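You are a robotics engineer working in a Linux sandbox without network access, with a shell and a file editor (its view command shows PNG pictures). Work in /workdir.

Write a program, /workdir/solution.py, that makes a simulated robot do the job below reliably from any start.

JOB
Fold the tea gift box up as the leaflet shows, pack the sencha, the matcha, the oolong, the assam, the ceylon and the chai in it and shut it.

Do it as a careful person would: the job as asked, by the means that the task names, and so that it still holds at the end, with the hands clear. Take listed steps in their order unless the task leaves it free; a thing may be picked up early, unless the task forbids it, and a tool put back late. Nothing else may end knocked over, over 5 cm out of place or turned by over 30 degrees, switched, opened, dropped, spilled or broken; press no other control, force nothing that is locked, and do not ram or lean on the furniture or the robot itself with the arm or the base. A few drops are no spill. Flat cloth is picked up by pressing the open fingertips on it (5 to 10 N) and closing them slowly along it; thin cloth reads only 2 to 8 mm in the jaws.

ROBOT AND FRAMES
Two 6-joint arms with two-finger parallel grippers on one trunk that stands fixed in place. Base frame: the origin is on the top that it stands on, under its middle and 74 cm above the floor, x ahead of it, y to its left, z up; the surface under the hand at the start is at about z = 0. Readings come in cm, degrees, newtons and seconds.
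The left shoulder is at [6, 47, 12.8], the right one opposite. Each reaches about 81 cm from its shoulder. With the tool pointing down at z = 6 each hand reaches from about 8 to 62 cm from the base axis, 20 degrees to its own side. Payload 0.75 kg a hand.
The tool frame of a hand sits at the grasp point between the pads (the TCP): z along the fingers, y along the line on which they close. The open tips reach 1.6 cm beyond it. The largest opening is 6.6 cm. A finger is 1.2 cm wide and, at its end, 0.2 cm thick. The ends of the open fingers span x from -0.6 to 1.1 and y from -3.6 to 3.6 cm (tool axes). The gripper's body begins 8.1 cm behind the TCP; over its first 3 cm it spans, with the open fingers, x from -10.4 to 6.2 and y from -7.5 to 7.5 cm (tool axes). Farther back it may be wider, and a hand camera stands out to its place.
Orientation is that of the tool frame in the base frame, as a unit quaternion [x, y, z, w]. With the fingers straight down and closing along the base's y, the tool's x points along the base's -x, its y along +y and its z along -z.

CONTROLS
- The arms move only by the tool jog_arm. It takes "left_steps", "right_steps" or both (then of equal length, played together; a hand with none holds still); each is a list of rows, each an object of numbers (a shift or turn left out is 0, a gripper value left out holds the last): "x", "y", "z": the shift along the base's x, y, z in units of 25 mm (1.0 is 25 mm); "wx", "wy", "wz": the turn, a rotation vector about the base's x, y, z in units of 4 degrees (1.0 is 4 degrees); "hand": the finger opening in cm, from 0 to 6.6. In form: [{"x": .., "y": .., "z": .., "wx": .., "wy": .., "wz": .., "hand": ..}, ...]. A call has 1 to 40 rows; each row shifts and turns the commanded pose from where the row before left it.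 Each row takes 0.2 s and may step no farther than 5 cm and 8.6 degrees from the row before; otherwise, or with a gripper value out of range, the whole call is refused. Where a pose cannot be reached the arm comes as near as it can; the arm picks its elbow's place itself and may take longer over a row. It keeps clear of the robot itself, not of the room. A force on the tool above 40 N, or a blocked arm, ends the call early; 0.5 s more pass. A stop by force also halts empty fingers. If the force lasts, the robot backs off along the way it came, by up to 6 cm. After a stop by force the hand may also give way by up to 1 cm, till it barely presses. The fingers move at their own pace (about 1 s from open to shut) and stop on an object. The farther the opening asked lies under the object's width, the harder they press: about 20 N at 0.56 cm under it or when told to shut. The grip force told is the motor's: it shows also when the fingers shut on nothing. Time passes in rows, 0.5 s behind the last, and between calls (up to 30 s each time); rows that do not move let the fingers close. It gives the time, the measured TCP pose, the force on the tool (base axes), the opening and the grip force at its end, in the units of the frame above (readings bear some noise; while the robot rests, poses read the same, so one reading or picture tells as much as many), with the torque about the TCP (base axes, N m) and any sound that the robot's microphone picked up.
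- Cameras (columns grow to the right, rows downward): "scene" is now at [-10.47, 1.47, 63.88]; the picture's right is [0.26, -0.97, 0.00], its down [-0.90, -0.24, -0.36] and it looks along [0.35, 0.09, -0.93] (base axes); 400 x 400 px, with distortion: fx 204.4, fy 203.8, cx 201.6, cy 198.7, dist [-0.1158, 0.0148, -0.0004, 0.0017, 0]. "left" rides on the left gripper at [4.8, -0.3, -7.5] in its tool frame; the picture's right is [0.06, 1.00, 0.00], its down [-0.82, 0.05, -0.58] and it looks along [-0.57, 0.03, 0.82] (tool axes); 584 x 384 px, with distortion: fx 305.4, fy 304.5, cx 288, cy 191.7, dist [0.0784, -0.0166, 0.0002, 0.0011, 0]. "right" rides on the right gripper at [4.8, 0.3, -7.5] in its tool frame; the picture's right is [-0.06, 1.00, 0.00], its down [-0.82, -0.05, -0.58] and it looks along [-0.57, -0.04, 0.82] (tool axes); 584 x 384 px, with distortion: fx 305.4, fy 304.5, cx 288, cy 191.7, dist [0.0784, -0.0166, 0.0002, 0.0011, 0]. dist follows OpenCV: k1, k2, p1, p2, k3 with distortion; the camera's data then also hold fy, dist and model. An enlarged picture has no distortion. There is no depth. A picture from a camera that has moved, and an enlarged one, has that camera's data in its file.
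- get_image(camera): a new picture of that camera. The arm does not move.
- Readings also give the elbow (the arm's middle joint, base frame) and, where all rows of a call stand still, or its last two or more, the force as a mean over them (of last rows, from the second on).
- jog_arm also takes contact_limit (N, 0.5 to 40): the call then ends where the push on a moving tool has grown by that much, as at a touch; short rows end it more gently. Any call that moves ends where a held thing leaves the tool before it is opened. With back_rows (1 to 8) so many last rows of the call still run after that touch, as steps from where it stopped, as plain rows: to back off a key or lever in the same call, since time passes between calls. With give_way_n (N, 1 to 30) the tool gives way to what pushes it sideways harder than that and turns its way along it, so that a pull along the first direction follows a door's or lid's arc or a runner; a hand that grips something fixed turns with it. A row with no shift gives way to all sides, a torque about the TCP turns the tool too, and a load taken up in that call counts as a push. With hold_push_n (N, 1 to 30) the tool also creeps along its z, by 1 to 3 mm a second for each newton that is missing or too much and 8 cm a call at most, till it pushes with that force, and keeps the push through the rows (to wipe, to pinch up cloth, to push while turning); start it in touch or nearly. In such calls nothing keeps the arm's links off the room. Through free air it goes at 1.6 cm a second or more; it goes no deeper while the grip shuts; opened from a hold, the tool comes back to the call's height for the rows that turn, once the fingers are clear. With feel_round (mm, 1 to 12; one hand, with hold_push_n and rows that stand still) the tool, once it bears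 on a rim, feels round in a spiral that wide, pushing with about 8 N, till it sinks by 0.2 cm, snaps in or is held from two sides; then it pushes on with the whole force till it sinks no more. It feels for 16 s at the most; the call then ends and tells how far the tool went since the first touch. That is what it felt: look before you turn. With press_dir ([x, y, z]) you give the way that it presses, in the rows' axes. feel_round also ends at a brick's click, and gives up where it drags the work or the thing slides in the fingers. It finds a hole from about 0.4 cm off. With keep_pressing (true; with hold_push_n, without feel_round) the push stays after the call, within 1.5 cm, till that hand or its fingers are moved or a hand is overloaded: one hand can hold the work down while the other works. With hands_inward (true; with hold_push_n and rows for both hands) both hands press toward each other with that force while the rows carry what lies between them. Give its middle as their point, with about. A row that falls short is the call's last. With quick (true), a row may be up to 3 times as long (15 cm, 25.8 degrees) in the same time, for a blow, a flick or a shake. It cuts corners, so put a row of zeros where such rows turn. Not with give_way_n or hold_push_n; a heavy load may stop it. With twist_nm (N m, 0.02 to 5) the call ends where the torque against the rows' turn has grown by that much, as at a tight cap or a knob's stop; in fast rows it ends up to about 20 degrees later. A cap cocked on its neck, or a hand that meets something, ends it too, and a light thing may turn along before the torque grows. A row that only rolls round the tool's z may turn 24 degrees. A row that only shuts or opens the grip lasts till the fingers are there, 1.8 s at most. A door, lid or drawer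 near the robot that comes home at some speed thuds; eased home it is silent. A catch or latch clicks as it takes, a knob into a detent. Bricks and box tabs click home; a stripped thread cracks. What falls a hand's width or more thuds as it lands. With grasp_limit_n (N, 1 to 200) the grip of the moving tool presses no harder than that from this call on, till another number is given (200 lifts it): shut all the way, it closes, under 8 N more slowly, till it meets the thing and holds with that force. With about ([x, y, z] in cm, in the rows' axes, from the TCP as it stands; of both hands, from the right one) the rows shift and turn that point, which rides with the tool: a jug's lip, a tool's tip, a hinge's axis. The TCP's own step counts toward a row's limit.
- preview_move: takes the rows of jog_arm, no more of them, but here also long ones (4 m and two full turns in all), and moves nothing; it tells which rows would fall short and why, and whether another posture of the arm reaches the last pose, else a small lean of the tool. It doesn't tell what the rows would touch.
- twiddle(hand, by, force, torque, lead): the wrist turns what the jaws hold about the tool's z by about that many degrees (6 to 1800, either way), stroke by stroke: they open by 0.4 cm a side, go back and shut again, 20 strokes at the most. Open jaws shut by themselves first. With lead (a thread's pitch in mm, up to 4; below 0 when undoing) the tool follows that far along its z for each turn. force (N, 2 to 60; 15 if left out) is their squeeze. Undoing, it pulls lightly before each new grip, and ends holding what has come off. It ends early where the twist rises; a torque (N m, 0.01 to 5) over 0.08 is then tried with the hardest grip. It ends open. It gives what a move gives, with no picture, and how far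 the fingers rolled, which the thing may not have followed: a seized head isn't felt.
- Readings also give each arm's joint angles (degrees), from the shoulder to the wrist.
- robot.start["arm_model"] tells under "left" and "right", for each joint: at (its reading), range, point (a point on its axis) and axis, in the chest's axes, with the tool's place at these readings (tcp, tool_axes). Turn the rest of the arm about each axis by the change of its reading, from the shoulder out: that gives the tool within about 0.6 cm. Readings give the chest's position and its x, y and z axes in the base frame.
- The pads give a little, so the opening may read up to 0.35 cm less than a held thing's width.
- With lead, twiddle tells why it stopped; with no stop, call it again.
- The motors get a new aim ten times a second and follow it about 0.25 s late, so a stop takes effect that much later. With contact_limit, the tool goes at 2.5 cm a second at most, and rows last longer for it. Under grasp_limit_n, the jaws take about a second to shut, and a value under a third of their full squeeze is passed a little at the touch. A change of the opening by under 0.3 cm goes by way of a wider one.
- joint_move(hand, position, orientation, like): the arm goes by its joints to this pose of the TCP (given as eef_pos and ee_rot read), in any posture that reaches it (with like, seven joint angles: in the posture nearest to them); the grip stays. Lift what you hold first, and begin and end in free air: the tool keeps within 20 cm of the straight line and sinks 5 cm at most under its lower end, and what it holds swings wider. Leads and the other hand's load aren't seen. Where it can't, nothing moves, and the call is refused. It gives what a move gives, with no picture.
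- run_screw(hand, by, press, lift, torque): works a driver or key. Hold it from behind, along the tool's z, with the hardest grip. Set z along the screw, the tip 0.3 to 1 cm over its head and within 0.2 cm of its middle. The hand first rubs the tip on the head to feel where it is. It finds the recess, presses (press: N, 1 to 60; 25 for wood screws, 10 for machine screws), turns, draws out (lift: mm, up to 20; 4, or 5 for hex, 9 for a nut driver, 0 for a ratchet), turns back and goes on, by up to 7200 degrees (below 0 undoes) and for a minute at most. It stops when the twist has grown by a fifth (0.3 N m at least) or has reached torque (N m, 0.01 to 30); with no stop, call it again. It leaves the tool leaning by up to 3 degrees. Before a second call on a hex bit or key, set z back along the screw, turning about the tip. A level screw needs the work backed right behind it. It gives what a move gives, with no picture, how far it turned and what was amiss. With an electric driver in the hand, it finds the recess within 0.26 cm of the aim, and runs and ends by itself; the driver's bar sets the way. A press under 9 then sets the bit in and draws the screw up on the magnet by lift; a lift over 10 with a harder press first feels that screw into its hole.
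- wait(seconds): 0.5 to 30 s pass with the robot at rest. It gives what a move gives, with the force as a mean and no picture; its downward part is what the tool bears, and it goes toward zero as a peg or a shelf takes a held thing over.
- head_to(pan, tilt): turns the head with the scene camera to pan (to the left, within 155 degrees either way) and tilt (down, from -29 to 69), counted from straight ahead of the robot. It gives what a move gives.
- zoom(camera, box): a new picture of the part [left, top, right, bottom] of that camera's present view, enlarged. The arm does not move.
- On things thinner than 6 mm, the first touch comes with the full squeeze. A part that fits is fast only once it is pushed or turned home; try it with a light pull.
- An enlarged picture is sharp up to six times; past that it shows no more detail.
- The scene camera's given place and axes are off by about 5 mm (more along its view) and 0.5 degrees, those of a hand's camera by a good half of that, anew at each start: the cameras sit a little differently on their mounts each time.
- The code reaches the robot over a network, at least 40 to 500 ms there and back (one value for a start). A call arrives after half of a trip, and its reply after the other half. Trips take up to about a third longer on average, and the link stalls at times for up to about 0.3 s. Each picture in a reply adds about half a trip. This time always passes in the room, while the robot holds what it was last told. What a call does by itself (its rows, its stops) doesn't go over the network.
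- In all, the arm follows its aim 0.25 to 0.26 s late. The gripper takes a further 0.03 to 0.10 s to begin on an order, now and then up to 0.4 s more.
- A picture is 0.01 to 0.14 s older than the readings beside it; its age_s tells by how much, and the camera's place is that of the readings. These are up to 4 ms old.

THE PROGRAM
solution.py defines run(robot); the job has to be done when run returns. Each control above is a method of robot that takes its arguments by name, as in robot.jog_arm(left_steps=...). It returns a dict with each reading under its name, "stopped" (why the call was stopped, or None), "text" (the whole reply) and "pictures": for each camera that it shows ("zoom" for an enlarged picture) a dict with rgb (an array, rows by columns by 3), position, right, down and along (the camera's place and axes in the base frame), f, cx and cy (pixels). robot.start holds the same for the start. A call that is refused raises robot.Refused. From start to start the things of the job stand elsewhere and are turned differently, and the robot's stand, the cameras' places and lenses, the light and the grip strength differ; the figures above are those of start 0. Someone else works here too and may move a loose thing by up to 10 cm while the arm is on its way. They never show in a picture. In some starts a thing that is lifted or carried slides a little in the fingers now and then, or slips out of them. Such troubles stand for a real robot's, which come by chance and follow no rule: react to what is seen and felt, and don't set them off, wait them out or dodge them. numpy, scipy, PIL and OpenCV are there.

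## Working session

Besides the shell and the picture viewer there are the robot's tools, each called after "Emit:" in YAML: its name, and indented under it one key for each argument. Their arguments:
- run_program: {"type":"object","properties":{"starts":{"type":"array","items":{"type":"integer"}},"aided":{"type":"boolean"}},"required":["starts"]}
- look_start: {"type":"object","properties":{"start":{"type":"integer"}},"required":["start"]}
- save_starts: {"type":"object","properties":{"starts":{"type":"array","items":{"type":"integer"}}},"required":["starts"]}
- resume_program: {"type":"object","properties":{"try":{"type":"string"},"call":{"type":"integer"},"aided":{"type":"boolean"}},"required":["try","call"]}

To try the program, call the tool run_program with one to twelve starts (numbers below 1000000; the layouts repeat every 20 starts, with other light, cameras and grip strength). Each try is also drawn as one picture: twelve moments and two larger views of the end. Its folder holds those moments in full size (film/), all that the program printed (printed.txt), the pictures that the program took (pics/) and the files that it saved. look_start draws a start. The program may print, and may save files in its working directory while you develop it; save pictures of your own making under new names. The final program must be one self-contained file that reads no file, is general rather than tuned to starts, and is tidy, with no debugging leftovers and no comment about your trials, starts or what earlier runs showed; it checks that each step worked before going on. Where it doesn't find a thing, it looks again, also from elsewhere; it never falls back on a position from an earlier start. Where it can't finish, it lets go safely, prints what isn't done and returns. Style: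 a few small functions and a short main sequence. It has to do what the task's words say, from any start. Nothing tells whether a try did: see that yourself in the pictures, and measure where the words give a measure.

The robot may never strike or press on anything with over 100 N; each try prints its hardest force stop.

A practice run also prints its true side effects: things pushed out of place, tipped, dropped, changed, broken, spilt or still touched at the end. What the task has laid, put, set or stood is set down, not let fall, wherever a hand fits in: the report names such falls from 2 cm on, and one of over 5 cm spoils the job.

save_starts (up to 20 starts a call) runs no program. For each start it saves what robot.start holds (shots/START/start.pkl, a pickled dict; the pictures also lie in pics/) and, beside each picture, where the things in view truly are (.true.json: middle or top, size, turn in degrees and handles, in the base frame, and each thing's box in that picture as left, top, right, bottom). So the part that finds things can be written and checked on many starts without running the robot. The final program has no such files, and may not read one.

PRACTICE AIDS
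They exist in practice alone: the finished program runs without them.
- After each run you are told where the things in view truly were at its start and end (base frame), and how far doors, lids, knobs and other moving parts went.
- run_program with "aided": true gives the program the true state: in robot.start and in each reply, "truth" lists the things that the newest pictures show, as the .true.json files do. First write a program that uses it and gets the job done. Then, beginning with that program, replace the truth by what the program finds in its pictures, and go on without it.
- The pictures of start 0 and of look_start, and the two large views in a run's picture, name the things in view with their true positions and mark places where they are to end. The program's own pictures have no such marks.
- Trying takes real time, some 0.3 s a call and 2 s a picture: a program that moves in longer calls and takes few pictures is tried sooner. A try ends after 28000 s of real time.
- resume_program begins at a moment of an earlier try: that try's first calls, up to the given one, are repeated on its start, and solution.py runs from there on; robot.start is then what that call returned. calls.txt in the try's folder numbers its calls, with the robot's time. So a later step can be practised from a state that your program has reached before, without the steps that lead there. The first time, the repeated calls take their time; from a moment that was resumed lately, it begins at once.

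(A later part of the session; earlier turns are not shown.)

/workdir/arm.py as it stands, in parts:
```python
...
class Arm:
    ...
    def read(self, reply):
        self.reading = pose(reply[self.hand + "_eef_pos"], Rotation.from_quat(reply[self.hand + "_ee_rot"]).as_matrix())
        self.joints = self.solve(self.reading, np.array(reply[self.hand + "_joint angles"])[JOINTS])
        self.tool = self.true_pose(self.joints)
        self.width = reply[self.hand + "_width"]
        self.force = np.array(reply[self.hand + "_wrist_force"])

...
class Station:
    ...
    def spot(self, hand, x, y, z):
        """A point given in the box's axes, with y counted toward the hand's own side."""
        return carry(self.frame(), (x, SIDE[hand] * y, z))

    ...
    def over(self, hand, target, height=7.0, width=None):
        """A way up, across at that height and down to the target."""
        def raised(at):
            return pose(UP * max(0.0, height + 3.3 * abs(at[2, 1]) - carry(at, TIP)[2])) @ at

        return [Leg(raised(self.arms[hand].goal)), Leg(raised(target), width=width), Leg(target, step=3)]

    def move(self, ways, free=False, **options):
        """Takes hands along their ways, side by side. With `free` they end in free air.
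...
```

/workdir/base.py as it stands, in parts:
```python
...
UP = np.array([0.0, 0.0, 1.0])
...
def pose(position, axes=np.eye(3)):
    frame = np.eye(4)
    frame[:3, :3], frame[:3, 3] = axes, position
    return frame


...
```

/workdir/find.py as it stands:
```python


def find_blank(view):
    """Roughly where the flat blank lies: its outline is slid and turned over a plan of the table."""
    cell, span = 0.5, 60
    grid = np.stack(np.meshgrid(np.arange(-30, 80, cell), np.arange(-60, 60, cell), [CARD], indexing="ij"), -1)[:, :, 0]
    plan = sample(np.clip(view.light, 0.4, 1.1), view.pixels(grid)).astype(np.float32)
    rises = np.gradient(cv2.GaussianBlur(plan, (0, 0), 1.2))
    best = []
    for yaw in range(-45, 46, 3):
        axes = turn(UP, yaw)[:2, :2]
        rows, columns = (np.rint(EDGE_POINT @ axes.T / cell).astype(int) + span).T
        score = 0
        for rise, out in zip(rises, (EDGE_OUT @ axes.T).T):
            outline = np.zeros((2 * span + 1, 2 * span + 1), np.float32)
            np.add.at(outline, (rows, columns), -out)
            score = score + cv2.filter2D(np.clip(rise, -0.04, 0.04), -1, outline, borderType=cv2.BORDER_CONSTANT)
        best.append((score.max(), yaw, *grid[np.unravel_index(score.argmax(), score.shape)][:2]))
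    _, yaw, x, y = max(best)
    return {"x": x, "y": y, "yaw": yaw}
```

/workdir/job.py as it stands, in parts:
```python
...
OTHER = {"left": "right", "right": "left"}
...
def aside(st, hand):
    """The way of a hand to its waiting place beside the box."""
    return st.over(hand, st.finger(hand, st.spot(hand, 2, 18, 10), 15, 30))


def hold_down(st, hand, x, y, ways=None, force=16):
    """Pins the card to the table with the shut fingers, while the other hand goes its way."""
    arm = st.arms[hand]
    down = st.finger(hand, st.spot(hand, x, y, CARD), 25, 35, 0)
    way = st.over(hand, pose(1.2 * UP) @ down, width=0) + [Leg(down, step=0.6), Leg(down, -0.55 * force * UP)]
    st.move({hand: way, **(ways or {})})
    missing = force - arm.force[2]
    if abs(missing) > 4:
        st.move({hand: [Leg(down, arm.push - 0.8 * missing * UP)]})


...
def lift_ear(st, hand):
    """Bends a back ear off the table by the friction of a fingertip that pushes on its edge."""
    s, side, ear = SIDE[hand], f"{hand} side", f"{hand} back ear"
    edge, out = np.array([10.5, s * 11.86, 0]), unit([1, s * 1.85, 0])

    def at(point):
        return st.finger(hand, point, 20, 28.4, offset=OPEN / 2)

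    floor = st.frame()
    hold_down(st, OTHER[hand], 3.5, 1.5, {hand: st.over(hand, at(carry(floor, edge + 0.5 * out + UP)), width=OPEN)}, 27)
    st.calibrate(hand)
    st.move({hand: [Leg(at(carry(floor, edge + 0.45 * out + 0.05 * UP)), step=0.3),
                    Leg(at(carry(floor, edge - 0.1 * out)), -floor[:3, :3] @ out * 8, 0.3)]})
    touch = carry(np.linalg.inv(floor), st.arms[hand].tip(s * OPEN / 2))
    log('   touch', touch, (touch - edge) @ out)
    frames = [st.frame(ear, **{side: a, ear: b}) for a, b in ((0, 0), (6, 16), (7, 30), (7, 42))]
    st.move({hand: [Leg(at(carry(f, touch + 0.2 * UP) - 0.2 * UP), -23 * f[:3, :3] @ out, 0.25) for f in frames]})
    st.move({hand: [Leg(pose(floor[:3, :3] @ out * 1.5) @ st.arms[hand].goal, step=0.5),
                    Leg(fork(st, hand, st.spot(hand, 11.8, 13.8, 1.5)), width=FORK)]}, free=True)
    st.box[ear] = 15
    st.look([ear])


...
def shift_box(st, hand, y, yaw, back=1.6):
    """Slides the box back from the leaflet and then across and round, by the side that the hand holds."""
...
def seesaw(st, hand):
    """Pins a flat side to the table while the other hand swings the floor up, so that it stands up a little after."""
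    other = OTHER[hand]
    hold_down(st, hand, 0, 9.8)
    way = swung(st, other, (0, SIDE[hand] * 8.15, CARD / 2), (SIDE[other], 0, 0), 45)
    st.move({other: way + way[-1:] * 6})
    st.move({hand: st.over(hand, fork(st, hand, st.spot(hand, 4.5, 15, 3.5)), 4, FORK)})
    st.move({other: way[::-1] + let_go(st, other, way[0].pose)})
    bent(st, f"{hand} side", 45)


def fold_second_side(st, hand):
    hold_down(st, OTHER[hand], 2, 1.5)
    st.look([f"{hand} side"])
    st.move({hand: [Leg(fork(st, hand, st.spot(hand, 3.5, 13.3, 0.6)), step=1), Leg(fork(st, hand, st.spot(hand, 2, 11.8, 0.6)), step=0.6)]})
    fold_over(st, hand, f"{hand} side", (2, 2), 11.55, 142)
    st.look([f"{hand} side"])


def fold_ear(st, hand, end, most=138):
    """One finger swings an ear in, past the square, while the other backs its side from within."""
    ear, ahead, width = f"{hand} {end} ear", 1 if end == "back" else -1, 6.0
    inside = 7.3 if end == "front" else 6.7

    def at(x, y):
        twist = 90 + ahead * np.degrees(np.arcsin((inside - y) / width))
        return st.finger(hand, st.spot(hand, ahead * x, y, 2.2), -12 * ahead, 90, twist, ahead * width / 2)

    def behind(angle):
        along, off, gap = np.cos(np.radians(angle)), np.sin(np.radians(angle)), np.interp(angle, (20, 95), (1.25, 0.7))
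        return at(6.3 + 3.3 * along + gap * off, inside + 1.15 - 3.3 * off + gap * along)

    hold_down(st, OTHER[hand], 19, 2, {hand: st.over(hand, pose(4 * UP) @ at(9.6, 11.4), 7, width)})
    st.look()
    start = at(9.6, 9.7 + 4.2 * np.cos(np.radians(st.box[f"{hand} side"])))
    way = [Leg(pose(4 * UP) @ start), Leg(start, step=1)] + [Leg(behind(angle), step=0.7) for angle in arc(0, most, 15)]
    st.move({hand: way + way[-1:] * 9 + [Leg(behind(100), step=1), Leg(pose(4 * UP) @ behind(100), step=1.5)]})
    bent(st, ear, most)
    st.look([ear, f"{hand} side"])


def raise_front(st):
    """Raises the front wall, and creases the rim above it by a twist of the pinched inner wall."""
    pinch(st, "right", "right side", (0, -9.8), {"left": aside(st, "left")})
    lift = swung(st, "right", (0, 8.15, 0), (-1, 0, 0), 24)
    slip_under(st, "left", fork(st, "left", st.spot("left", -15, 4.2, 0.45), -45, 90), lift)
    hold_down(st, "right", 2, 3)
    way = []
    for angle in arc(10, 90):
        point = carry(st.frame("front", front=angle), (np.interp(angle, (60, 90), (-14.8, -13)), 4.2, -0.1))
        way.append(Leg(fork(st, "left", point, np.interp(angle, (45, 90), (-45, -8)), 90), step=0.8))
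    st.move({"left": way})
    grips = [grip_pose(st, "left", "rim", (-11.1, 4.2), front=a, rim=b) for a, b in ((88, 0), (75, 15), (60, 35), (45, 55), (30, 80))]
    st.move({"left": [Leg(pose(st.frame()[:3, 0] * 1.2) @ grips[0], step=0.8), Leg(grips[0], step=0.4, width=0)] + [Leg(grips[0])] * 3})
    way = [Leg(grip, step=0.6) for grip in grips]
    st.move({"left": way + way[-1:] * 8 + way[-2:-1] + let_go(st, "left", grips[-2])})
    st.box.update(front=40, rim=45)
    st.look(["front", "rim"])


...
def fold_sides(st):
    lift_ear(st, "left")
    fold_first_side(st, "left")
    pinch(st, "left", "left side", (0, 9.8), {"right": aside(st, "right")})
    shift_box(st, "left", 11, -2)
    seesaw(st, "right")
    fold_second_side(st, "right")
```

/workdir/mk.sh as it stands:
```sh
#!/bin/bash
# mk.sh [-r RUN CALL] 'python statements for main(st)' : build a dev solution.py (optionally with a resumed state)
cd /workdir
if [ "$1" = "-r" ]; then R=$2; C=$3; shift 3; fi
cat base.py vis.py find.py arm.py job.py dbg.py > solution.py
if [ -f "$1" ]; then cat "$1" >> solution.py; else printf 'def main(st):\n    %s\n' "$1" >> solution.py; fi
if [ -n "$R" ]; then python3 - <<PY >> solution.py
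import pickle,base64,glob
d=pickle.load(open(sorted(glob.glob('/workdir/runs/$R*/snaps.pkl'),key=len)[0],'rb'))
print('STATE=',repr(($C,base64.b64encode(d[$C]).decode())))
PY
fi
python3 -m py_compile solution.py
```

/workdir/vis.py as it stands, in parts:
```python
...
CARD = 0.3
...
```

View /workdir/start0/pics/000_scene.png

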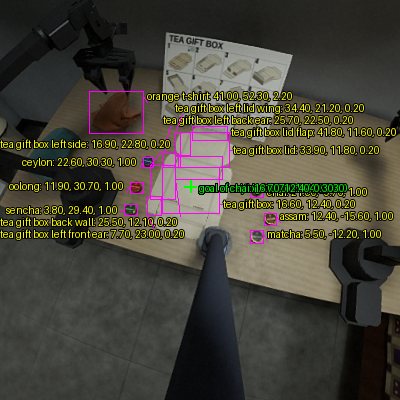

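```bash
cd /workdir && python3 - <<'E'
s=open('job.py').read()
s=s.replace('def hold_down(st, hand, x, y, ways=None, force=16):','def hold_down(st, hand, x, y, ways=None, force=16, tilt=25):')
s=s.replace('st.spot(hand, x, y, CARD), 25, 35, 0)','st.spot(hand, x, y, CARD), tilt, 35, 0)')
s=s.replace('hold_down(st, OTHER[hand], 3.5, 1.5,','hold_down(st, OTHER[hand], 3.5, 2.6,')
s=s.replace('hold_down(st, OTHER[hand], 2, 1.5)','hold_down(st, OTHER[hand], 2, 2.6)')
s=s.replace('hold_down(st, hand, 0, 9.8)','hold_down(st, hand, 0, 9.8, tilt=33)')
s=s.replace('shift_box(st, "left", 11, -2)','shift_box(st, "left", 12, -2)')
s=s.replace('st.spot(hand, ahead * x, y, 2.2), -12 * ahead','st.spot(hand, ahead * x, y, 2.4), -14 * ahead')
s=s.replace('''    hold_down(st, OTHER[hand], 19, 2, {hand: st.over(hand, pose(4 * UP) @ at(9.6, 11.4), 7, width)})
''','''    st.move({hand: st.over(hand, pose(4 * UP) @ at(9.6, 11.4), 7, width), OTHER[hand]: aside(st, OTHER[hand])}, free=True)
    hold_down(st, OTHER[hand], 16.5 + 2.5 * ahead, 3)
''')
s=s.replace('(-1, 0, 0), 24)','(-1, 0, 0), 18)').replace('st.spot("left", -15, 4.2, 0.45)','st.spot("left", -15, 3, 0.45)')
s=s.replace('hold_down(st, "right", 2, 3)','hold_down(st, "right", 3, 3)')
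open('job.py','w').write(s)
E
./mk.sh 'get_ready(st); fold_sides(st); fold_ear(st,"right","front"); fold_ear(st,"left","front"); raise_front(st); roll_front(st)' && time python3 fake.py 1 4 17 9 12
```

```text
start 1
  seesaw:692<fold_sides:779 hands 1.5;
  fold_over:660<fold_second_side:701 hands 1.9;
  fold_over:662<fold_second_side:701 hands 1.9;
  fold_ear:718 hands 0.5;
  fold_ear:723 right pole 0.9;
time 187 []
start 4
  seesaw:692<fold_sides:779 hands 1.5;
  fold_over:660<fold_second_side:701 hands 1.9;
  fold_over:662<fold_second_side:701 hands 1.9;
  fold_ear:718 hands 0.5;
  fold_ear:723 right pole 1.1;
time 186 []
start 17
  get_ready:565 right jump -32.7;
  seesaw:692<fold_sides:779 hands 1.5;
  fold_over:660<fold_second_side:701 hands 1.9;
  fold_over:662<fold_second_side:701 hands 1.9;
  fold_ear:718 hands 0.5;
  fold_ear:723 right pole 0.5;
time 187 []
start 9
  seesaw:692<fold_sides:779 hands 1.5;
  fold_over:660<fold_second_side:701 hands 1.9;
  fold_over:662<fold_second_side:701 hands 1.9;
  fold_ear:718 hands 0.5;
  fold_ear:723 right pole 0.6;
time 187 []
start 12
  get_ready:565 right jump -26.5;
  seesaw:692<fold_sides:779 hands 1.5;
  fold_over:660<fold_second_side:701 hands 1.9;
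  fold_over:662<fold_second_side:701 hands 1.9;
  fold_ear:718 hands 0.5;
time 185 []
real	0m26.915s
user	0m26.928s
sys	0m0.124s
```

```bash
cd /workdir && python3 - <<'E'
s=open('job.py').read()
s=s.replace('''    st.move({hand: st.over(hand, pose(4 * UP) @ at(9.6, 11.4), 7, width), OTHER[hand]: aside(st, OTHER[hand])}, free=True)
''','''    st.move({OTHER[hand]: aside(st, OTHER[hand])})
    st.move({hand: st.over(hand, pose(4 * UP) @ at(9.6, 11.4), 7, width)}, free=True)
''')
open('job.py','w').write(s)
E
./mk.sh 'get_ready(st); fold_sides(st); fine(4); fold_ear(st,"right","front"); fold_ear(st,"left","front")' && python3 fake.py 1
```

```text
start 1
  seesaw:692<fold_sides:780 hands 1.5;
  fold_over:660<fold_second_side:701 hands 1.9;
  fold_over:662<fold_second_side:701 hands 1.9;
  fold_ear:724 right pole 0.9;
time 144 []
```

Emit:
run_program:
  starts: [1,4,17]
  aided: true

```text
start 1: the program crashed; ended at 118 s after 44 calls; force stops 0; side effects: tea box lid is still touched; picture: runs/044_start1/film.png
truly, at the start (base frame, cm): tea gift box middle [16.7, 9.0, 0.2], turned -87.0 degrees; sencha middle [6.4, 29.3, 1.0], turned -135.0 degrees; tea gift box inside top [16.9, 9.0, 0.3], turned -87.0 degrees; matcha middle [4.8, -11.7, 1.0], turned -106.0 degrees; oolong middle [15.0, 28.7, 1.0], turned -110.0 degrees; assam middle [11.3, -13.6, 1.0], turned -99.0 degrees; ceylon middle [24.8, 28.7, 1.0], turned -88.0 degrees; chai middle [21.3, -14.9, 1.0], turned -101.0 degrees; orange t-shirt middle [41.0, 52.3, 2.2], its own corners (two of the hem, then the upper outer ends) [[38.7, 57.3, 0.3], [41.6, 51.9, 0.2], [34.8, 49.1, 0.1], [52.5, 56.7, 0.2]], the middle of its top edge [44.5, 47.8, 0.2], 22% lying open; tea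 gift box left lid wing middle [33.8, 19.3, 0.2], turned to 0.0 degrees (shut 90.0, open 0.0); tea gift box left back ear middle [25.0, 19.9, 0.2], turned to 0.0 degrees (shut 90.0, open 0.0); tea gift box left side middle [16.1, 19.4, 0.2], turned to -0.0 degrees (shut 90.0, open 0.0); tea gift box lid middle [34.0, 9.9, 0.2], turned to 0.0 degrees (shut 90.0, open 0.0); box leaflet middle [52.8, 10.9, 13.4], turned -87.0 degrees; tea gift box lid flap middle [41.9, 10.4, 0.2], turned to -0.1 degrees (shut 90.0, open 0.0); tea gift box back wall middle [25.6, 9.5, 0.2], turned to 0.0 degrees (shut 90.0, open 0.0)
truly, at the end (base frame, cm): tea gift box middle [12.6, 12.5, 0.2], turned -95.0 degrees; sencha middle [6.4, 29.3, 1.0], turned -135.0 degrees; tea gift box inside top [12.8, 12.5, 0.3], turned -95.0 degrees; matcha middle [4.8, -11.7, 1.0], turned -106.0 degrees; oolong middle [15.0, 28.7, 1.0], turned -110.0 degrees; assam middle [11.3, -13.6, 1.0], turned -99.0 degrees; ceylon middle [24.8, 28.7, 1.0], turned -88.0 degrees; chai middle [21.3, -14.9, 1.0], turned -101.0 degrees; tea gift box lid middle [29.9, 11.1, 0.2], turned to 0.1 degrees (shut 90.0, open 0.0); tea gift box left lid wing middle [30.9, 20.4, 0.2], turned to 0.4 degrees (shut 90.0, open 0.0); tea gift box back wall middle [21.5, 11.8, 0.2], turned to -0.1 degrees (shut 90.0, open 0.0); tea gift box left back ear middle [22.1, 20.9, 2.3], turned to 14.4 degrees (shut 90.0, open 0.0); tea gift box right front ear middle [2.6, 3.0, 0.4], turned to 0.9 degrees (shut 90.0, open 0.0); tea gift box lid flap middle [37.8, 10.4, 0.2], turned to 0.1 degrees (shut 90.0, open 0.0); tea gift box right side middle [11.7, 2.2, 0.3], turned to 4.4 degrees (shut 90.0, open 0.0); tea gift box right lid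 wing middle [29.3, 1.7, 0.2], turned to 0.6 degrees (shut 90.0, open 0.0)
truly, parts that move: tea gift box left lid wing turns from 90 (shut) to 0 (open) degrees: 0 at the start, 0 to 0.4 on the way, 0.4 at the end; tea gift box left back ear turns from 90 (shut) to 0 (open) degrees: 0 at the start, 0 to 34.1 on the way, 14.4 at the end; tea gift box left side turns from 90 (shut) to 0 (open) degrees: -0 at the start, -0 to 67.4 on the way, 50.1 at the end; tea gift box lid turns from 90 (shut) to 0 (open) degrees: 0 at the start, -0.2 to 0.1 on the way, 0.1 at the end; tea gift box lid flap turns from 90 (shut) to 0 (open) degrees: -0.1 at the start, -0.1 to 0.1 on the way, 0.1 at the end; tea gift box back wall turns from 90 (shut) to 0 (open) degrees: 0 at the start, -1.3 to 2.5 on the way, -0.1 at the end; tea gift box right side turns from 90 (shut) to 0 (open) degrees: -0 at the start, -0 to 16.8 on the way, 4.4 at the end; tea gift box left front ear turns from 90 (shut) to 0 (open) degrees: -0 at the start, -0 to -0 on the way, -0 at the end
ntimeWarning: invalid value encountered in arcsin
  twist = 90 + ahead * np.degrees(np.arcsin((inside - y) / width))
  r = _umath_linalg.det(a, signature=signature)
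Traceback (most recent call last):
  File "solution.py", line 885, in run
    try: main(st)
         ~~~~^^^^
  File "solution.py", line 890, in main
    get_ready(st); fold_sides(st); fine(4); fold_ear(st,"right","front"); fold_ear(st,"left","front")
                                            ~~~~~~~~^^^^^^^^^^^^^^^^^^^^
  File "solution.py", line 724, in fold_ear
    st.move({hand: way + way[-1:] * 9 + [Leg(behind(100), step=1), Leg(pose(4 * UP) @ behind(100), step=1.5)]})
    ~~~~~~~^^^^^^^^^^^^^^^^^^^^^^^^^^^^^^^^^^^^^^^^^^^^^^^^^^^^^^^^^^^^^^^^^^^^^^^^^^^^^^^^^^^^^^^^^^^^^^^^^^^^
  File "solution.py", line 855, in move
    try: r=mv({h:g},*a,**(k if g is groups[-1] else {x:v for x,v in k.items() if x!='free'}))
           ~~^^^^^^^^^^^^^^^^^^^^^^^^^^^^^^^^^^^^^^^^^^^^^^^^^^^^^^^^^^^^^^^^^^^^^^^^^^^^^^^^
  File "solution.py", line 482, in move
    rows = {hand: self.arms[hand].rows(way) for hand, way in ways.items()}
                  ~~~~~~~~~~~~~~~~~~~~^^^^^
  File "solution.py", line 409, in rows
    span = between(start, leg.pose)
  File "solution.py", line 47, in between
    return np.r_[end[:3, 3] - start[:3, 3], Rotation.from_matrix(end[:3, :3] @ start[:3, :3].T).as_rotvec(degrees=True)]
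                                            ~~~~~~~~~~~~~~~~~~~~^^^^^^^^^^^^^^^^^^^^^^^^^^^^^^^
  File "scipy/spatial/transform/_rotation.pyx", line 1159, in scipy.spatial.transform._rotation.Rotation.from_matrix
numpy.linalg.LinAlgError: SVD did not converge

start 4: the program crashed; ended at 100 s after 44 calls; force stops 0; side effects: tea box lid is still touched; picture: runs/044_start4/film.png
truly, at the start (base frame, cm): tea gift box middle [17.0, 12.6, 0.2], turned -99.0 degrees; sencha middle [3.3, 30.6, 1.0], turned -120.0 degrees; tea gift box inside top [17.2, 12.6, 0.3], turned -99.0 degrees; matcha middle [4.3, -11.2, 1.0], turned -93.0 degrees; oolong middle [14.0, 30.2, 1.0], turned -107.0 degrees; assam middle [11.0, -11.3, 1.0], turned -81.0 degrees; ceylon middle [22.3, 29.3, 1.0], turned -107.0 degrees; chai middle [19.3, -9.5, 1.0], turned -67.0 degrees; orange t-shirt middle [41.0, 52.3, 2.2], its own corners (two of the hem, then the upper outer ends) [[38.7, 57.3, 0.3], [41.6, 51.9, 0.2], [34.8, 49.1, 0.1], [52.5, 56.7, 0.2]], the middle of its top edge [44.5, 47.8, 0.2], 22% lying open; tea gift box left lid wing middle [35.9, 19.1, 0.2], turned to 0.0 degrees (shut 90.0, open 0.0); tea gift box left back ear middle [27.4, 21.5, 0.2], turned to 0.0 degrees (shut 90.0, open 0.0); tea gift box left side middle [18.7, 22.9, 0.2], turned to -0.0 degrees (shut 90.0, open 0.0); box leaflet middle [52.7, 6.8, 13.4], turned -99.0 degrees; tea gift box lid middle [34.1, 9.8, 0.2], turned to 0.0 degrees (shut 90.0, open 0.0); tea gift box back wall middle [25.8, 11.2, 0.2], turned to 0.0 degrees (shut 90.0, open 0.0); tea gift box lid flap middle [42.0, 8.6, 0.2], turned to -0.1 degrees (shut 90.0, open 0.0)
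truly, at the end (base frame, cm): tea gift box middle [13.0, 17.8, 0.2], turned -94.0 degrees; sencha middle [3.3, 30.6, 1.0], turned -120.0 degrees; tea gift box inside top [13.2, 17.8, 0.3], turned -94.0 degrees; matcha middle [4.3, -11.2, 1.0], turned -93.0 degrees; oolong middle [14.0, 30.2, 1.0], turned -107.0 degrees; assam middle [11.0, -11.3, 1.0], turned -81.0 degrees; ceylon middle [22.3, 29.3, 1.0], turned -107.0 degrees; tea gift box lid middle [30.3, 16.7, 0.2], turned to 0.1 degrees (shut 90.0, open 0.0); tea gift box left lid wing middle [31.2, 26.0, 0.2], turned to 0.9 degrees (shut 90.0, open 0.0); tea gift box right front ear middle [3.2, 8.1, 0.8], turned to -0.5 degrees (shut 90.0, open 0.0); tea gift box back wall middle [21.9, 17.2, 0.2], turned to -0.1 degrees (shut 90.0, open 0.0); tea gift box left back ear middle [22.2, 26.1, 2.5], turned to 21.2 degrees (shut 90.0, open 0.0); tea gift box right side middle [12.4, 7.5, 0.8], turned to 17.7 degrees (shut 90.0, open 0.0); tea gift box lid flap middle [38.2, 16.2, 0.2], turned to 0.4 degrees (shut 90.0, open 0.0); tea gift box front wall middle [4.1, 18.3, 0.2], turned to 0.1 degrees (shut 90.0, open 0.0); tea gift box wall top middle [1.5, 18.5, 0.2], turned to -0.0 degrees (shut 90.0, open 0.0)
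truly, parts that move: tea gift box left lid wing turns from 90 (shut) to 0 (open) degrees: 0 at the start, 0 to 0.9 on the way, 0.9 at the end; tea gift box left back ear turns from 90 (shut) to 0 (open) degrees: 0 at the start, 0 to 43.3 on the way, 21.2 at the end; tea gift box left side turns from 90 (shut) to 0 (open) degrees: -0 at the start, -0 to 93.1 on the way, 49.2 at the end; tea gift box lid turns from 90 (shut) to 0 (open) degrees: 0 at the start, -0.3 to 0.2 on the way, 0.1 at the end; tea gift box back wall turns from 90 (shut) to 0 (open) degrees: 0 at the start, -0.3 to 11.7 on the way, -0.1 at the end; tea gift box lid flap turns from 90 (shut) to 0 (open) degrees: -0.1 at the start, -0.1 to 0.4 on the way, 0.4 at the end; tea gift box right side turns from 90 (shut) to 0 (open) degrees: -0 at the start, -0 to 39.9 on the way, 17.7 at the end; tea gift box right front ear turns from 90 (shut) to 0 (open) degrees: -0 at the start, -0.5 to 0.4 on the way, -0.5 at the end
ntimeWarning: invalid value encountered in arcsin
  twist = 90 + ahead * np.degrees(np.arcsin((inside - y) / width))
  r = _umath_linalg.det(a, signature=signature)
Traceback (most recent call last):
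  File "solution.py", line 885, in run
    try: main(st)
         ~~~~^^^^
  File "solution.py", line 890, in main
    get_ready(st); fold_sides(st); fine(4); fold_ear(st,"right","front"); fold_ear(st,"left","front")
                                            ~~~~~~~~^^^^^^^^^^^^^^^^^^^^
  File "solution.py", line 724, in fold_ear
    st.move({hand: way + way[-1:] * 9 + [Leg(behind(100), step=1), Leg(pose(4 * UP) @ behind(100), step=1.5)]})
    ~~~~~~~^^^^^^^^^^^^^^^^^^^^^^^^^^^^^^^^^^^^^^^^^^^^^^^^^^^^^^^^^^^^^^^^^^^^^^^^^^^^^^^^^^^^^^^^^^^^^^^^^^^^
  File "solution.py", line 855, in move
    try: r=mv({h:g},*a,**(k if g is groups[-1] else {x:v for x,v in k.items() if x!='free'}))
           ~~^^^^^^^^^^^^^^^^^^^^^^^^^^^^^^^^^^^^^^^^^^^^^^^^^^^^^^^^^^^^^^^^^^^^^^^^^^^^^^^^
  File "solution.py", line 482, in move
    rows = {hand: self.arms[hand].rows(way) for hand, way in ways.items()}
                  ~~~~~~~~~~~~~~~~~~~~^^^^^
  File "solution.py", line 409, in rows
    span = between(start, leg.pose)
  File "solution.py", line 47, in between
    return np.r_[end[:3, 3] - start[:3, 3], Rotation.from_matrix(end[:3, :3] @ start[:3, :3].T).as_rotvec(degrees=True)]
                                            ~~~~~~~~~~~~~~~~~~~~^^^^^^^^^^^^^^^^^^^^^^^^^^^^^^^
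  File "scipy/spatial/transform/_rotation.pyx", line 1159, in scipy.spatial.transform._rotation.Rotation.from_matrix
numpy.linalg.LinAlgError: SVD did not converge

start 17: the program crashed; ended at 95 s after 43 calls; force stops 0; side effects: tea box lid is still touched; picture: runs/044_start17/film.png
truly, at the start (base frame, cm): tea gift box middle [17.0, 3.1, 0.2], turned -85.0 degrees; sencha middle [6.6, 30.2, 1.0], turned -122.0 degrees; tea gift box inside top [17.2, 3.2, 0.3], turned -85.0 degrees; matcha middle [3.5, -13.8, 1.0], turned -93.0 degrees; oolong middle [15.3, 30.8, 1.0], turned -103.0 degrees; assam middle [10.5, -14.8, 1.0], turned -95.0 degrees; ceylon middle [22.1, 26.4, 1.0], turned -85.0 degrees; chai middle [19.9, -14.0, 1.0], turned -94.0 degrees; tea gift box right lid wing middle [35.3, -4.8, 0.2], turned to 0.0 degrees (shut 90.0, open 0.0); tea gift box lid middle [34.3, 4.6, 0.2], turned to 0.0 degrees (shut 90.0, open 0.0); tea gift box right back ear middle [26.7, -6.5, 0.2], turned to 0.0 degrees (shut 90.0, open 0.0); box leaflet middle [53.1, 6.1, 13.4], turned -85.0 degrees; tea gift box lid flap middle [42.2, 5.2, 0.2], turned to -0.1 degrees (shut 90.0, open 0.0); tea gift box back wall middle [25.9, 3.9, 0.2], turned to 0.0 degrees (shut 90.0, open 0.0); tea gift box left lid wing middle [33.8, 13.9, 0.2], turned to 0.0 degrees (shut 90.0, open 0.0); tea gift box right side middle [17.9, -7.2, 0.2], turned to -0.0 degrees (shut 90.0, open 0.0)
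truly, at the end (base frame, cm): tea gift box middle [13.3, 11.9, 0.2], turned -94.0 degrees; sencha middle [6.6, 30.2, 1.0], turned -122.0 degrees; tea gift box inside top [13.4, 11.9, 0.3], turned -94.0 degrees; matcha middle [3.5, -13.8, 1.0], turned -93.0 degrees; oolong middle [15.3, 30.8, 1.0], turned -103.0 degrees; assam middle [5.9, -19.9, 1.0], turned -83.0 degrees; ceylon middle [22.1, 26.4, 1.0], turned -85.0 degrees; chai middle [19.9, -14.0, 1.0], turned -94.0 degrees; tea gift box lid middle [30.6, 10.8, 0.1], turned to 0.1 degrees (shut 90.0, open 0.0); tea gift box back wall middle [22.2, 11.3, 0.2], turned to -0.1 degrees (shut 90.0, open 0.0); tea gift box left lid wing middle [31.4, 20.1, 0.2], turned to 0.1 degrees (shut 90.0, open 0.0); tea gift box left back ear middle [22.6, 20.5, 2.3], turned to 15.4 degrees (shut 90.0, open 0.0); tea gift box right front ear middle [3.4, 2.2, 0.7], turned to 1.2 degrees (shut 90.0, open 0.0); tea gift box lid flap middle [38.5, 10.3, 0.2], turned to 0.0 degrees (shut 90.0, open 0.0); tea gift box right side middle [12.6, 1.5, 0.6], turned to 12.0 degrees (shut 90.0, open 0.0); tea gift box front wall middle [4.4, 12.5, 0.2], turned to 0.0 degrees (shut 90.0, open 0.0)
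truly, parts that move: tea gift box right lid wing turns from 90 (shut) to 0 (open) degrees: 0 at the start, 0 to 1.6 on the way, 1.5 at the end; tea gift box lid turns from 90 (shut) to 0 (open) degrees: 0 at the start, -0.2 to 0.1 on the way, 0.1 at the end; tea gift box right back ear turns from 90 (shut) to 0 (open) degrees: 0 at the start, 0 to 0.3 on the way, 0.3 at the end; tea gift box lid flap turns from 90 (shut) to 0 (open) degrees: -0.1 at the start, -0.1 to 0 on the way, 0 at the end; tea gift box back wall turns from 90 (shut) to 0 (open) degrees: 0 at the start, -2.5 to 7.1 on the way, -0.1 at the end; tea gift box left lid wing turns from 90 (shut) to 0 (open) degrees: 0 at the start, 0 to 0.1 on the way, 0.1 at the end; tea gift box right side turns from 90 (shut) to 0 (open) degrees: -0 at the start, -0 to 29.2 on the way, 12 at the end; tea gift box left side turns from 90 (shut) to 0 (open) degrees: -0 at the start, -0 to 91.9 on the way, 47.5 at the end
ntimeWarning: invalid value encountered in arcsin
  twist = 90 + ahead * np.degrees(np.arcsin((inside - y) / width))
  r = _umath_linalg.det(a, signature=signature)
Traceback (most recent call last):
  File "solution.py", line 885, in run
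    try: main(st)
         ~~~~^^^^
  File "solution.py", line 890, in main
    get_ready(st); fold_sides(st); fine(4); fold_ear(st,"right","front"); fold_ear(st,"left","front")
                                            ~~~~~~~~^^^^^^^^^^^^^^^^^^^^
  File "solution.py", line 724, in fold_ear
    st.move({hand: way + way[-1:] * 9 + [Leg(behind(100), step=1), Leg(pose(4 * UP) @ behind(100), step=1.5)]})
    ~~~~~~~^^^^^^^^^^^^^^^^^^^^^^^^^^^^^^^^^^^^^^^^^^^^^^^^^^^^^^^^^^^^^^^^^^^^^^^^^^^^^^^^^^^^^^^^^^^^^^^^^^^^
  File "solution.py", line 855, in move
    try: r=mv({h:g},*a,**(k if g is groups[-1] else {x:v for x,v in k.items() if x!='free'}))
           ~~^^^^^^^^^^^^^^^^^^^^^^^^^^^^^^^^^^^^^^^^^^^^^^^^^^^^^^^^^^^^^^^^^^^^^^^^^^^^^^^^
  File "solution.py", line 482, in move
    rows = {hand: self.arms[hand].rows(way) for hand, way in ways.items()}
                  ~~~~~~~~~~~~~~~~~~~~^^^^^
  File "solution.py", line 409, in rows
    span = between(start, leg.pose)
  File "solution.py", line 47, in between
    return np.r_[end[:3, 3] - start[:3, 3], Rotation.from_matrix(end[:3, :3] @ start[:3, :3].T).as_rotvec(degrees=True)]
                                            ~~~~~~~~~~~~~~~~~~~~^^^^^^^^^^^^^^^^^^^^^^^^^^^^^^^
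  File "scipy/spatial/transform/_rotation.pyx", line 1159, in scipy.spatial.transform._rotation.Rotation.from_matrix
numpy.linalg.LinAlgError: SVD did not converge
```

```bash
cd /workdir && for s in 1 4 17; do echo == $s; cat runs/044_start$s/log.txt | cut -c1-210; done
```

```text
== 1
#1 4s  l -3.0,17.8,14.5 e -0.0,-0.2,0.5 F 1,-3,3 | r -3.0,-17.9,14.3 e 0.0,0.1,0.3 F -2,-6,-2 | x=16.7 y=9.0 yaw=3
#3 7s  l -5.8,10.9,10.2 e 0.2,-0.1,0.2 F -0,4,-1 | r -5.9,-11.1,10.1 e 0.1,-0.1,0.1 F -2,-6,-2 | 
#4 cal left (274, 274) shift 0.9,-0.3,-0.5,1.0,-0.1,0.2 stray 0.0,-0.0,-0.0,0.0,0.0,-0.0
#5 cal right (274, 272) shift 1.2,-0.2,0.0,-0.6,-1.6,1.4 stray 0.0,0.0,-0.0,-0.0,-0.0,0.0
#6 12s  l -4.0,11.0,6.1 e 0.0,0.0,0.1 F -0,-0,3 | r -3.8,-10.8,6.0 e 0.2,0.2,-0.0 F -3,-5,-0 | 
#7 cal left (313, 314) shift -0.1,-0.1,0.1,-0.4,0.3,-0.1 stray -0.0,-0.0,0.0,-0.2,0.1,-0.0
#8 cal right (254, 283) shift -0.3,-0.1,0.0,-1.0,0.4,0.7 stray -0.1,-0.1,-0.0,-0.3,0.3,0.3
#9 18s  l -2.9,11.0,5.3 e 0.1,-0.0,0.3 F 4,-5,-0 | r -2.9,-11.0,5.0 e 0.1,-0.0,-0.0 F 3,6,-2 | 
#10 cal left (280, 286) shift 0.1,-0.1,0.1,-0.3,-0.2,0.3 stray 0.0,-0.0,0.0,0.0,-0.1,0.2
#11 cal right (285, 290) shift -0.2,-0.1,-0.1,-0.1,0.8,0.5 stray -0.1,-0.1,-0.0,0.2,0.6,0.2
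#12 24s  r 3.3,-2.7,0.4 e -0.2,-0.1,0.1 F 4,6,20 | l 9.1,9.6,1.9 e -0.1,0.1,-0.3 F 1,-0,2 | 
#13 26s  r 3.4,-2.7,0.4 e -0.1,-0.1,0.1 F 4,9,25 | 
#14 cal left (112, 114) shift -0.1,-0.2,0.3,-0.1,-0.3,0.1 stray -0.0,-0.0,0.1,-0.1,-0.2,0.0
#15 29s  l 8.9,9.0,1.2 e -0.1,-0.0,0.0 F -0,15,6 | 
   touch [10.36 11.78  0.03] -0.1370956547251022
#16 34s  l 7.7,8.4,4.3 e -0.0,-0.3,0.1 F 13,8,6 | x=16.5 y=8.7 yaw=4 LBE=34 LS=11
#17 37s  l 10.9,12.9,2.6 e -0.1,-0.1,-0.0 F -6,2,1 w3.2 | LBE=12 LS=0
#18 look (371, 398)  | off  | unseen 
#19 cal left (138, 154) shift -0.0,-0.0,0.1,-0.4,0.1,0.3 stray 0.0,0.0,0.0,-0.2,0.2,0.2
#20 44s  l 5.8,10.9,1.3 e 0.8,0.2,0.0 F 8,-2,-3 w3.2 | LBE=29 LS=5
  STOP stopped in row 20 (left hand): the force on the tool changed by as much as was asked; the commanded pose now lies on the row's line, as far along as t
#21 49s  l 3.4,6.8,3.9 e 0.0,0.0,0.0 F 3,-4,-1 w3.2 | x=17.0 y=6.1 yaw=8 LBE=14 LS=67
#22 53s  l 3.3,9.5,8.5 e -0.0,0.2,0.1 F -0,1,-5 w3.2 | y=5.5 yaw=9 LS=50
#23 look (54, 328)  | off x=-0.8 y=3.5 yaw=-4 LBE=-14 LS=28 | unseen 
#24 59s  l 0.1,8.8,1.9 e 0.1,-0.4,0.5 F 0,4,2 w3.6 | r 2.7,-16.2,14.1 e 0.7,1.8,4.1 F 4,5,0 | 
#25 60s  l -0.1,8.8,1.8 e -0.1,-0.4,0.3 F -2,2,-0 w0.2 | y=4.9 yaw=11
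#26 63s  l -0.1,9.3,1.8 e -0.1,0.1,0.3 F 3,-5,0 w0.2 | x=13.6 y=12.2 yaw=-1
#27 look (382, 460)  | off  | unseen 
#28 69s  r 0.1,-8.9,2.9 e 0.1,0.9,2.6 F 0,1,2 | 
#29 70s  r -0.2,-10.0,1.4 e -0.2,-0.2,1.1 F 1,1,3 | 
#30 76s  l 1.0,4.0,13.3 e 0.8,0.8,-0.1 F 1,13,3 w0.2 | x=13.9 y=10.4 yaw=-3 LS=64 RS=17 back=2
#31 79s  r 3.8,-12.6,8.6 e 0.1,1.6,3.9 F 0,1,2 w3.2 | x=13.5 y=9.6 RS=6 back=-1 front=-2
#32 85s  l 0.0,12.2,5.0 e -0.2,0.0,0.2 F -1,-1,-4 w3.0 | x=12.7 y=12.3 yaw=-5 LS=50 RS=4 front=0
#33 89s  l 1.8,2.8,0.4 e -0.2,0.2,0.1 F -1,1,16 | 
#34 look (302, 353)  | off back=-1 RS=4 | unseen 
#35 93s  r 1.2,-9.2,5.5 e -0.0,1.8,3.8 F -2,-6,2 w3.2 | 
#36 99s  r 0.8,-3.3,6.7 e -0.1,1.4,3.5 F -2,-9,-0 w3.2 | 
#37 103s  r 1.1,-5.7,10.8 e 0.1,1.5,3.1 F 1,10,-0 w3.2 | 
#38 look (190, 210)  | off RS=79 | unseen 
#39 107s . l 1.8,18.2,10.3 e -0.2,0.2,0.3 F 3,-4,0 | y=12.6
#40 111s . r -7.8,-7.9,9.5 e -0.3,1.4,3.6 F -1,3,3 w6.0 | 
#41 114s . l 13.8,3.1,0.5 e -0.2,0.1,0.2 F -0,1,10 | 
#42 116s . l 13.8,3.1,0.4 e -0.2,0.1,0.1 F 1,1,22 | 
#43 117s  l 13.8,3.1,0.5 e -0.2,0.1,0.2 F -4,3,4 | 
#44 look (288, 357)  | off  | unseen 
#44 0s . r -7.7,-8.2,9.3 e -0.3,1.3,3.4 F 1,1,2 w6.0 | 
== 4
#1 4s  l -3.1,17.6,14.8 e -0.1,-0.4,0.8 F 5,-2,2 | r -2.8,-17.7,14.5 e 0.2,0.3,0.5 F -0,-6,-1 | x=17.0 y=12.6 yaw=-9
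#3 6s  l -5.8,10.9,10.4 e 0.2,-0.1,0.4 F -2,5,-1 | r -5.7,-10.8,9.9 e 0.3,0.2,-0.1 F 1,-6,-1 | 
#4 cal left (295, 295) shift -0.3,-0.3,-0.5,1.0,-2.9,-1.3 stray -0.0,0.0,-0.0,0.1,-0.2,0.1
#5 cal right (359, 359) shift -1.4,0.8,-0.5,1.5,-2.5,2.8 stray 0.0,-0.0,-0.0,0.1,-0.1,-0.0
#6 10s  l -4.2,11.2,6.1 e -0.2,0.2,0.1 F -3,2,-1 | r -3.9,-11.2,6.0 e 0.1,-0.2,0.0 F -0,-1,2 | 
#7 cal left (305, 314) shift -0.2,-0.1,0.1,0.2,0.4,-0.1 stray -0.0,-0.0,0.0,0.0,0.1,-0.0
#8 cal right (294, 298) shift -0.1,-0.0,0.1,0.1,0.2,0.1 stray -0.0,-0.0,0.0,0.1,0.1,0.1
#9 15s  l -3.0,11.2,5.0 e 0.0,0.2,-0.0 F 1,1,3 | r -2.8,-11.1,4.8 e 0.2,-0.1,-0.2 F 2,7,-2 | 
#10 cal left (280, 287) shift 0.1,-0.0,-0.0,0.1,0.1,0.1 stray 0.0,-0.0,-0.0,0.1,0.1,0.0
#11 cal right (273, 274) shift 0.0,-0.0,0.1,0.5,-0.4,-0.2 stray -0.0,-0.0,0.0,0.3,-0.2,-0.1
#12 20s  r 3.6,-2.8,0.3 e 0.1,-0.2,0.0 F 1,4,21 | l 9.4,9.7,2.0 e 0.1,0.1,-0.2 F 1,-0,3 | 
#13 21s  r 3.6,-2.8,0.3 e 0.1,-0.2,-0.0 F -1,3,24 | 
#14 cal left (111, 117) shift -0.1,0.0,0.0,0.1,-0.0,0.1 stray -0.1,0.0,0.0,0.0,0.0,0.1
#15 23s  l 9.2,9.6,1.1 e 0.2,0.5,-0.0 F 7,10,13 | 
   touch [10.63 12.33 -0.01] 0.47878776812722024
#16 28s  l 7.3,8.8,4.3 e -0.7,-0.4,-0.2 F 12,7,4 | x=16.8 yaw=-8 LBE=37 LS=7
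#17 30s  l 11.0,13.2,2.5 e -0.0,0.2,-0.2 F -6,1,2 w3.2 | y=12.4 LBE=14 LS=1
#18 look (407, 417)  | off  | unseen 
#19 cal left (132, 156) shift -0.0,-0.0,0.1,0.1,0.0,-0.1 stray -0.0,-0.0,0.0,0.1,0.0,-0.1
#20 36s  l 6.0,11.0,1.3 e 1.0,0.3,0.1 F 11,2,3 w3.2 | LBE=29
#21 42s  l 5.0,6.4,3.2 e 2.2,1.7,-0.0 F 2,18,10 w3.3 | x=16.3 yaw=-5 LBE=43 LS=93
#22 45s  l 2.9,7.3,7.5 e 0.1,0.1,-0.2 F 0,-1,-5 w3.2 | x=16.0 y=12.1 yaw=-3 LBE=21 LS=50
#23 look (233, 342)  | off LBE=-21 LS=43 | unseen 
#24 50s  l 0.0,9.4,1.6 e 0.0,0.2,0.2 F -3,3,2 w3.6 | r 2.2,-17.9,9.9 e 0.2,0.1,-0.1 F 2,7,-1 | y=11.7
#25 51s  l 0.1,9.1,1.7 e 0.1,-0.1,0.3 F -4,5,7 w0.2 | LS=49
#26 52s  l 0.3,9.3,1.7 e 0.3,0.1,0.3 F 5,-2,-0 w0.2 | x=14.4 y=11.9 yaw=-1
#27 look (387, 463)  | off  | unseen 
#28 57s  r -0.1,-9.9,0.4 e -0.1,-0.1,0.1 F 1,2,14 | 
#29 62s  l 0.3,3.6,13.1 e 0.3,0.2,-0.3 F -1,9,-1 w0.2 | x=14.1 y=10.0 yaw=0 RS=40 LS=57 back=12
#30 65s  r 4.0,-14.0,4.8 e 0.3,0.2,0.2 F 1,1,3 w3.2 | x=13.9 y=9.4 yaw=-2 LS=62 RS=18 back=2 RW=2
#31 71s  l -0.2,12.3,5.2 e -0.1,-0.0,0.3 F -1,-1,-4 w3.0 | x=13.4 y=12.1 yaw=-4 LS=50 back=-0
#32 74s  l 1.9,2.6,0.4 e -0.1,0.0,0.1 F -0,4,27 | 
#33 75s  l 2.0,2.4,0.6 e 0.0,-0.2,0.3 F -1,4,0 | y=11.8
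#34 look (321, 379)  | off  | unseen 
#35 79s  r 1.3,-10.8,2.1 e 0.1,0.2,0.3 F -2,-5,2 w3.2 | x=13.2 y=12.8 yaw=-6
#36 84s  r 0.9,-5.2,3.0 e -0.1,-0.5,-0.2 F -2,-10,-1 w3.2 | x=12.9 y=17.7 yaw=-3 RS=31
#37 87s  r 1.1,-7.6,7.4 e 0.1,-0.4,-0.4 F 2,7,-1 w3.2 | y=17.9 yaw=-4 RS=18
#38 look (28, 214)  | off x=-0.4 y=-5.8 RS=66 | unseen 
#39 90s . l 2.0,18.0,10.4 e 0.0,-0.0,0.4 F 5,-2,1 | 
#40 94s . r -7.8,-9.4,5.8 e -0.3,-0.1,-0.1 F 1,1,3 w6.0 | 
#41 97s . l 14.0,2.9,0.4 e 0.0,-0.1,0.1 F -1,4,16 | 
#42 98s . l 14.0,2.9,0.4 e 0.0,-0.1,0.1 F -1,4,28 | 
#43 99s  l 14.0,2.9,0.5 e 0.0,-0.1,0.2 F -2,3,3 | 
#44 look (281, 355)  | off yaw=1 | unseen 
#44 0s . r -7.7,-9.3,5.5 e -0.2,-0.1,-0.4 F 1,0,2 w6.0 | 
== 17
#1 3s  l -3.0,17.9,14.4 e -0.0,-0.1,0.4 F 0,-1,3 | r -3.1,-18.0,15.1 e -0.1,0.0,1.1 F 3,4,1 | x=17.0 y=3.1 yaw=5
#3 4s  l -5.8,10.9,10.1 e 0.2,-0.1,0.1 F 1,4,1 | r -6.0,-10.9,10.8 e -0.0,0.1,0.8 F -0,-5,0 | 
#4 cal left (342, 342) shift 0.0,-0.7,-0.1,-1.1,-1.9,-2.3 stray 0.0,0.0,-0.0,-0.0,-0.1,0.0
#5 cal right (278, 280) shift 0.8,-0.6,0.1,-1.3,4.0,-1.3 stray 0.0,-0.0,-0.0,-0.1,0.2,-0.0
#6 8s  l -3.9,11.0,6.0 e 0.1,-0.0,-0.0 F -0,-1,1 | r -4.1,-11.2,6.2 e -0.1,-0.2,0.2 F -1,-2,2 | 
#7 cal left (285, 299) shift -0.1,-0.1,0.1,-0.1,0.1,-0.2 stray -0.0,-0.0,0.0,-0.1,0.0,-0.1
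#8 cal right (266, 289) shift -0.1,0.0,0.0,-0.6,0.4,0.3 stray -0.0,-0.0,-0.0,-0.2,0.2,0.1
#9 12s  l -2.9,11.0,5.2 e 0.1,-0.0,0.2 F 3,-6,-2 | r -3.0,-11.1,5.3 e 0.0,-0.1,0.3 F 3,5,-2 | 
#10 cal left (293, 293) shift -0.0,0.1,0.0,-0.1,-0.2,-0.0 stray -0.0,0.0,0.0,-0.1,-0.1,-0.0
#11 cal right (293, 295) shift -0.1,-0.0,0.0,0.0,0.7,0.2 stray -0.0,-0.0,0.0,0.1,0.4,0.1
#12 17s  r 3.3,-2.7,0.4 e -0.2,-0.1,0.1 F 2,3,20 | l 9.1,9.7,1.9 e -0.1,0.1,-0.2 F 0,-1,3 | 
#13 18s  r 3.3,-2.7,0.4 e -0.2,-0.1,0.1 F 3,4,27 | 
#14 cal left (116, 119) shift -0.1,0.2,-0.0,-0.1,0.0,-0.0 stray -0.1,0.0,-0.0,-0.1,0.1,-0.0
#15 20s  l 9.0,9.1,1.2 e -0.0,0.1,0.1 F -1,16,9 | 
   touch [10.37 11.86  0.04] -0.06517725172261171
#16 25s  l 7.9,8.6,4.3 e 0.1,-0.2,0.0 F 11,11,5 | LBE=34 LS=11
#17 27s  l 11.1,12.9,2.7 e 0.1,-0.1,0.1 F -5,3,1 w3.2 | LBE=13 LS=1
#18 look (365, 389)  | off  | unseen 
#19 cal left (125, 153) shift -0.1,-0.0,-0.0,0.2,0.1,-0.2 stray -0.0,0.0,-0.0,0.1,0.1,-0.2
#20 32s  l 6.1,10.9,1.4 e 1.1,0.2,0.1 F 10,-0,0 w3.2 | LBE=29 LS=3
  STOP stopped in row 20 (left hand): the force on the tool changed by as much as was asked; the commanded pose now lies on the row's line, as far along as t
#21 37s  l 5.3,6.9,3.7 e 0.0,0.0,0.0 F 5,-3,-0 w3.2 | yaw=6 LBE=32 LS=92
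#22 41s  l 5.1,9.3,8.6 e -0.2,-0.2,0.3 F 3,-5,-1 w3.2 | x=16.8 y=2.9 LBE=15 LS=49
#23 look (250, 327)  | off LBE=-15 | unseen 
#24 45s  l -0.2,8.5,2.1 e -0.2,-0.7,0.7 F -0,4,2 w3.6 | r 3.0,-16.3,13.8 e 1.0,1.7,3.8 F 2,3,-0 | 
#25 46s  l -0.2,8.5,2.1 e -0.2,-0.8,0.7 F -2,2,-0 w0.2 | x=17.1 y=2.1 yaw=7
#26 49s  l -0.3,8.9,2.1 e -0.3,-0.3,0.7 F 3,-6,0 w0.2 | x=13.6 y=11.5 yaw=-3 back=-2
#27 look (294, 461)  | off y=-0.2 back=2 | unseen 
#28 54s  r 0.2,-9.1,2.1 e 0.2,0.7,1.8 F 1,-0,1 | 
#29 55s  r -0.2,-10.3,0.6 e -0.2,-0.5,0.3 F -1,-0,2 | LS=47
#30 60s  l -0.2,3.6,13.8 e -0.1,0.2,0.2 F -3,9,-2 w0.2 | y=9.6 LS=55 RS=29 back=7
#31 63s  r 3.9,-12.8,7.9 e 0.2,1.4,3.2 F 1,1,3 w3.2 | y=9.1 yaw=-4 LS=58 RS=14 back=0 front=-2 RW=2
#32 69s  l -0.5,12.3,5.4 e -0.4,-0.2,0.6 F -0,-3,-2 w3.0 | x=13.3 y=11.7 LS=48 RS=12
#33 73s  l 1.7,2.6,0.4 e -0.3,0.0,0.1 F 2,-3,14 | front=0
#34 look (301, 371)  | off y=-0.2 yaw=1 back=-3 | unseen 
#35 76s  r 1.4,-9.4,5.0 e 0.2,1.6,3.3 F -1,-4,3 w3.2 | 
#36 82s  r 1.1,-3.1,6.2 e 0.1,1.6,2.9 F -1,-8,0 w3.2 | 
#37 85s  r 1.1,-5.5,10.1 e 0.1,1.7,2.3 F 2,9,-1 w3.2 | 
#38 look (187, 207)  | off y=-0.2 yaw=1 RS=72 | unseen 
#39 88s . l 1.7,18.0,10.5 e -0.3,-0.0,0.5 F 4,-3,-0 | y=11.9
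#40 92s . r -7.6,-7.8,8.8 e -0.1,1.5,2.9 F 1,1,3 w6.0 | 
#41 94s . l 13.5,2.9,0.5 e -0.5,-0.1,0.2 F 1,1,8 | 
#42 95s . l 13.5,2.9,0.5 e -0.5,-0.1,0.2 F 0,0,16 | 
#43 look (282, 367)  | off y=-0.2 | unseen 
#43 0s . r -7.6,-8.0,8.6 e -0.1,1.5,2.8 F 0,2,3 w6.0 | 
```

```bash
cd /workdir && ls -l --time-style=full-iso runs/044_start*/log.txt runs/044_start*/film.png solution.py | cut -c30-; grep -n "def fold_over" -A22 old/job_v1.py; grep -n "def fold_side\|def fold_first" -A16 old/job_v1.py; ls runs/044_start4/pics runs/044_start4/film
```

```text
321 1970-01-01 00:00:00.000000000 +0000 runs/044_start1/film.png
368 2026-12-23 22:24:27.344396877 +0000 runs/044_start1/log.txt
373 1970-01-01 00:00:00.000000000 +0000 runs/044_start17/film.png
318 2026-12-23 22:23:22.840399774 +0000 runs/044_start17/log.txt
617 1970-01-01 00:00:00.000000000 +0000 runs/044_start4/film.png
264 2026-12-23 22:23:30.076399449 +0000 runs/044_start4/log.txt
704 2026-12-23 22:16:40.233902420 +0000 solution.py
runs/044_start4/film:
00_0s.png
01_6s.png
02_20s.png
03_28s.png
04_36s.png
05_50s.png
06_57s.png
07_71s.png
08_79s.png
09_84s.png
10_97s.png
11_100s.png

runs/044_start4/pics:
000_left.json
000_left.png
000_right.json
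000_right.png
000_scene.json
000_scene.png
002_zoom.json
002_zoom.png
005_left.json
005_left.png
006_right.json
006_right.png
008_left.json
008_left.png
009_right.json
009_right.png
012_left.json
012_left.png
013_right.json
013_right.png
017_left.json
017_left.png
022_zoom.json
022_zoom.png
023_left.json
023_left.png
029_zoom.json
029_zoom.png
034_zoom.json
034_zoom.png
044_zoom.json
044_zoom.png
050_zoom.json
050_zoom.png
058_zoom.json
058_zoom.png
```

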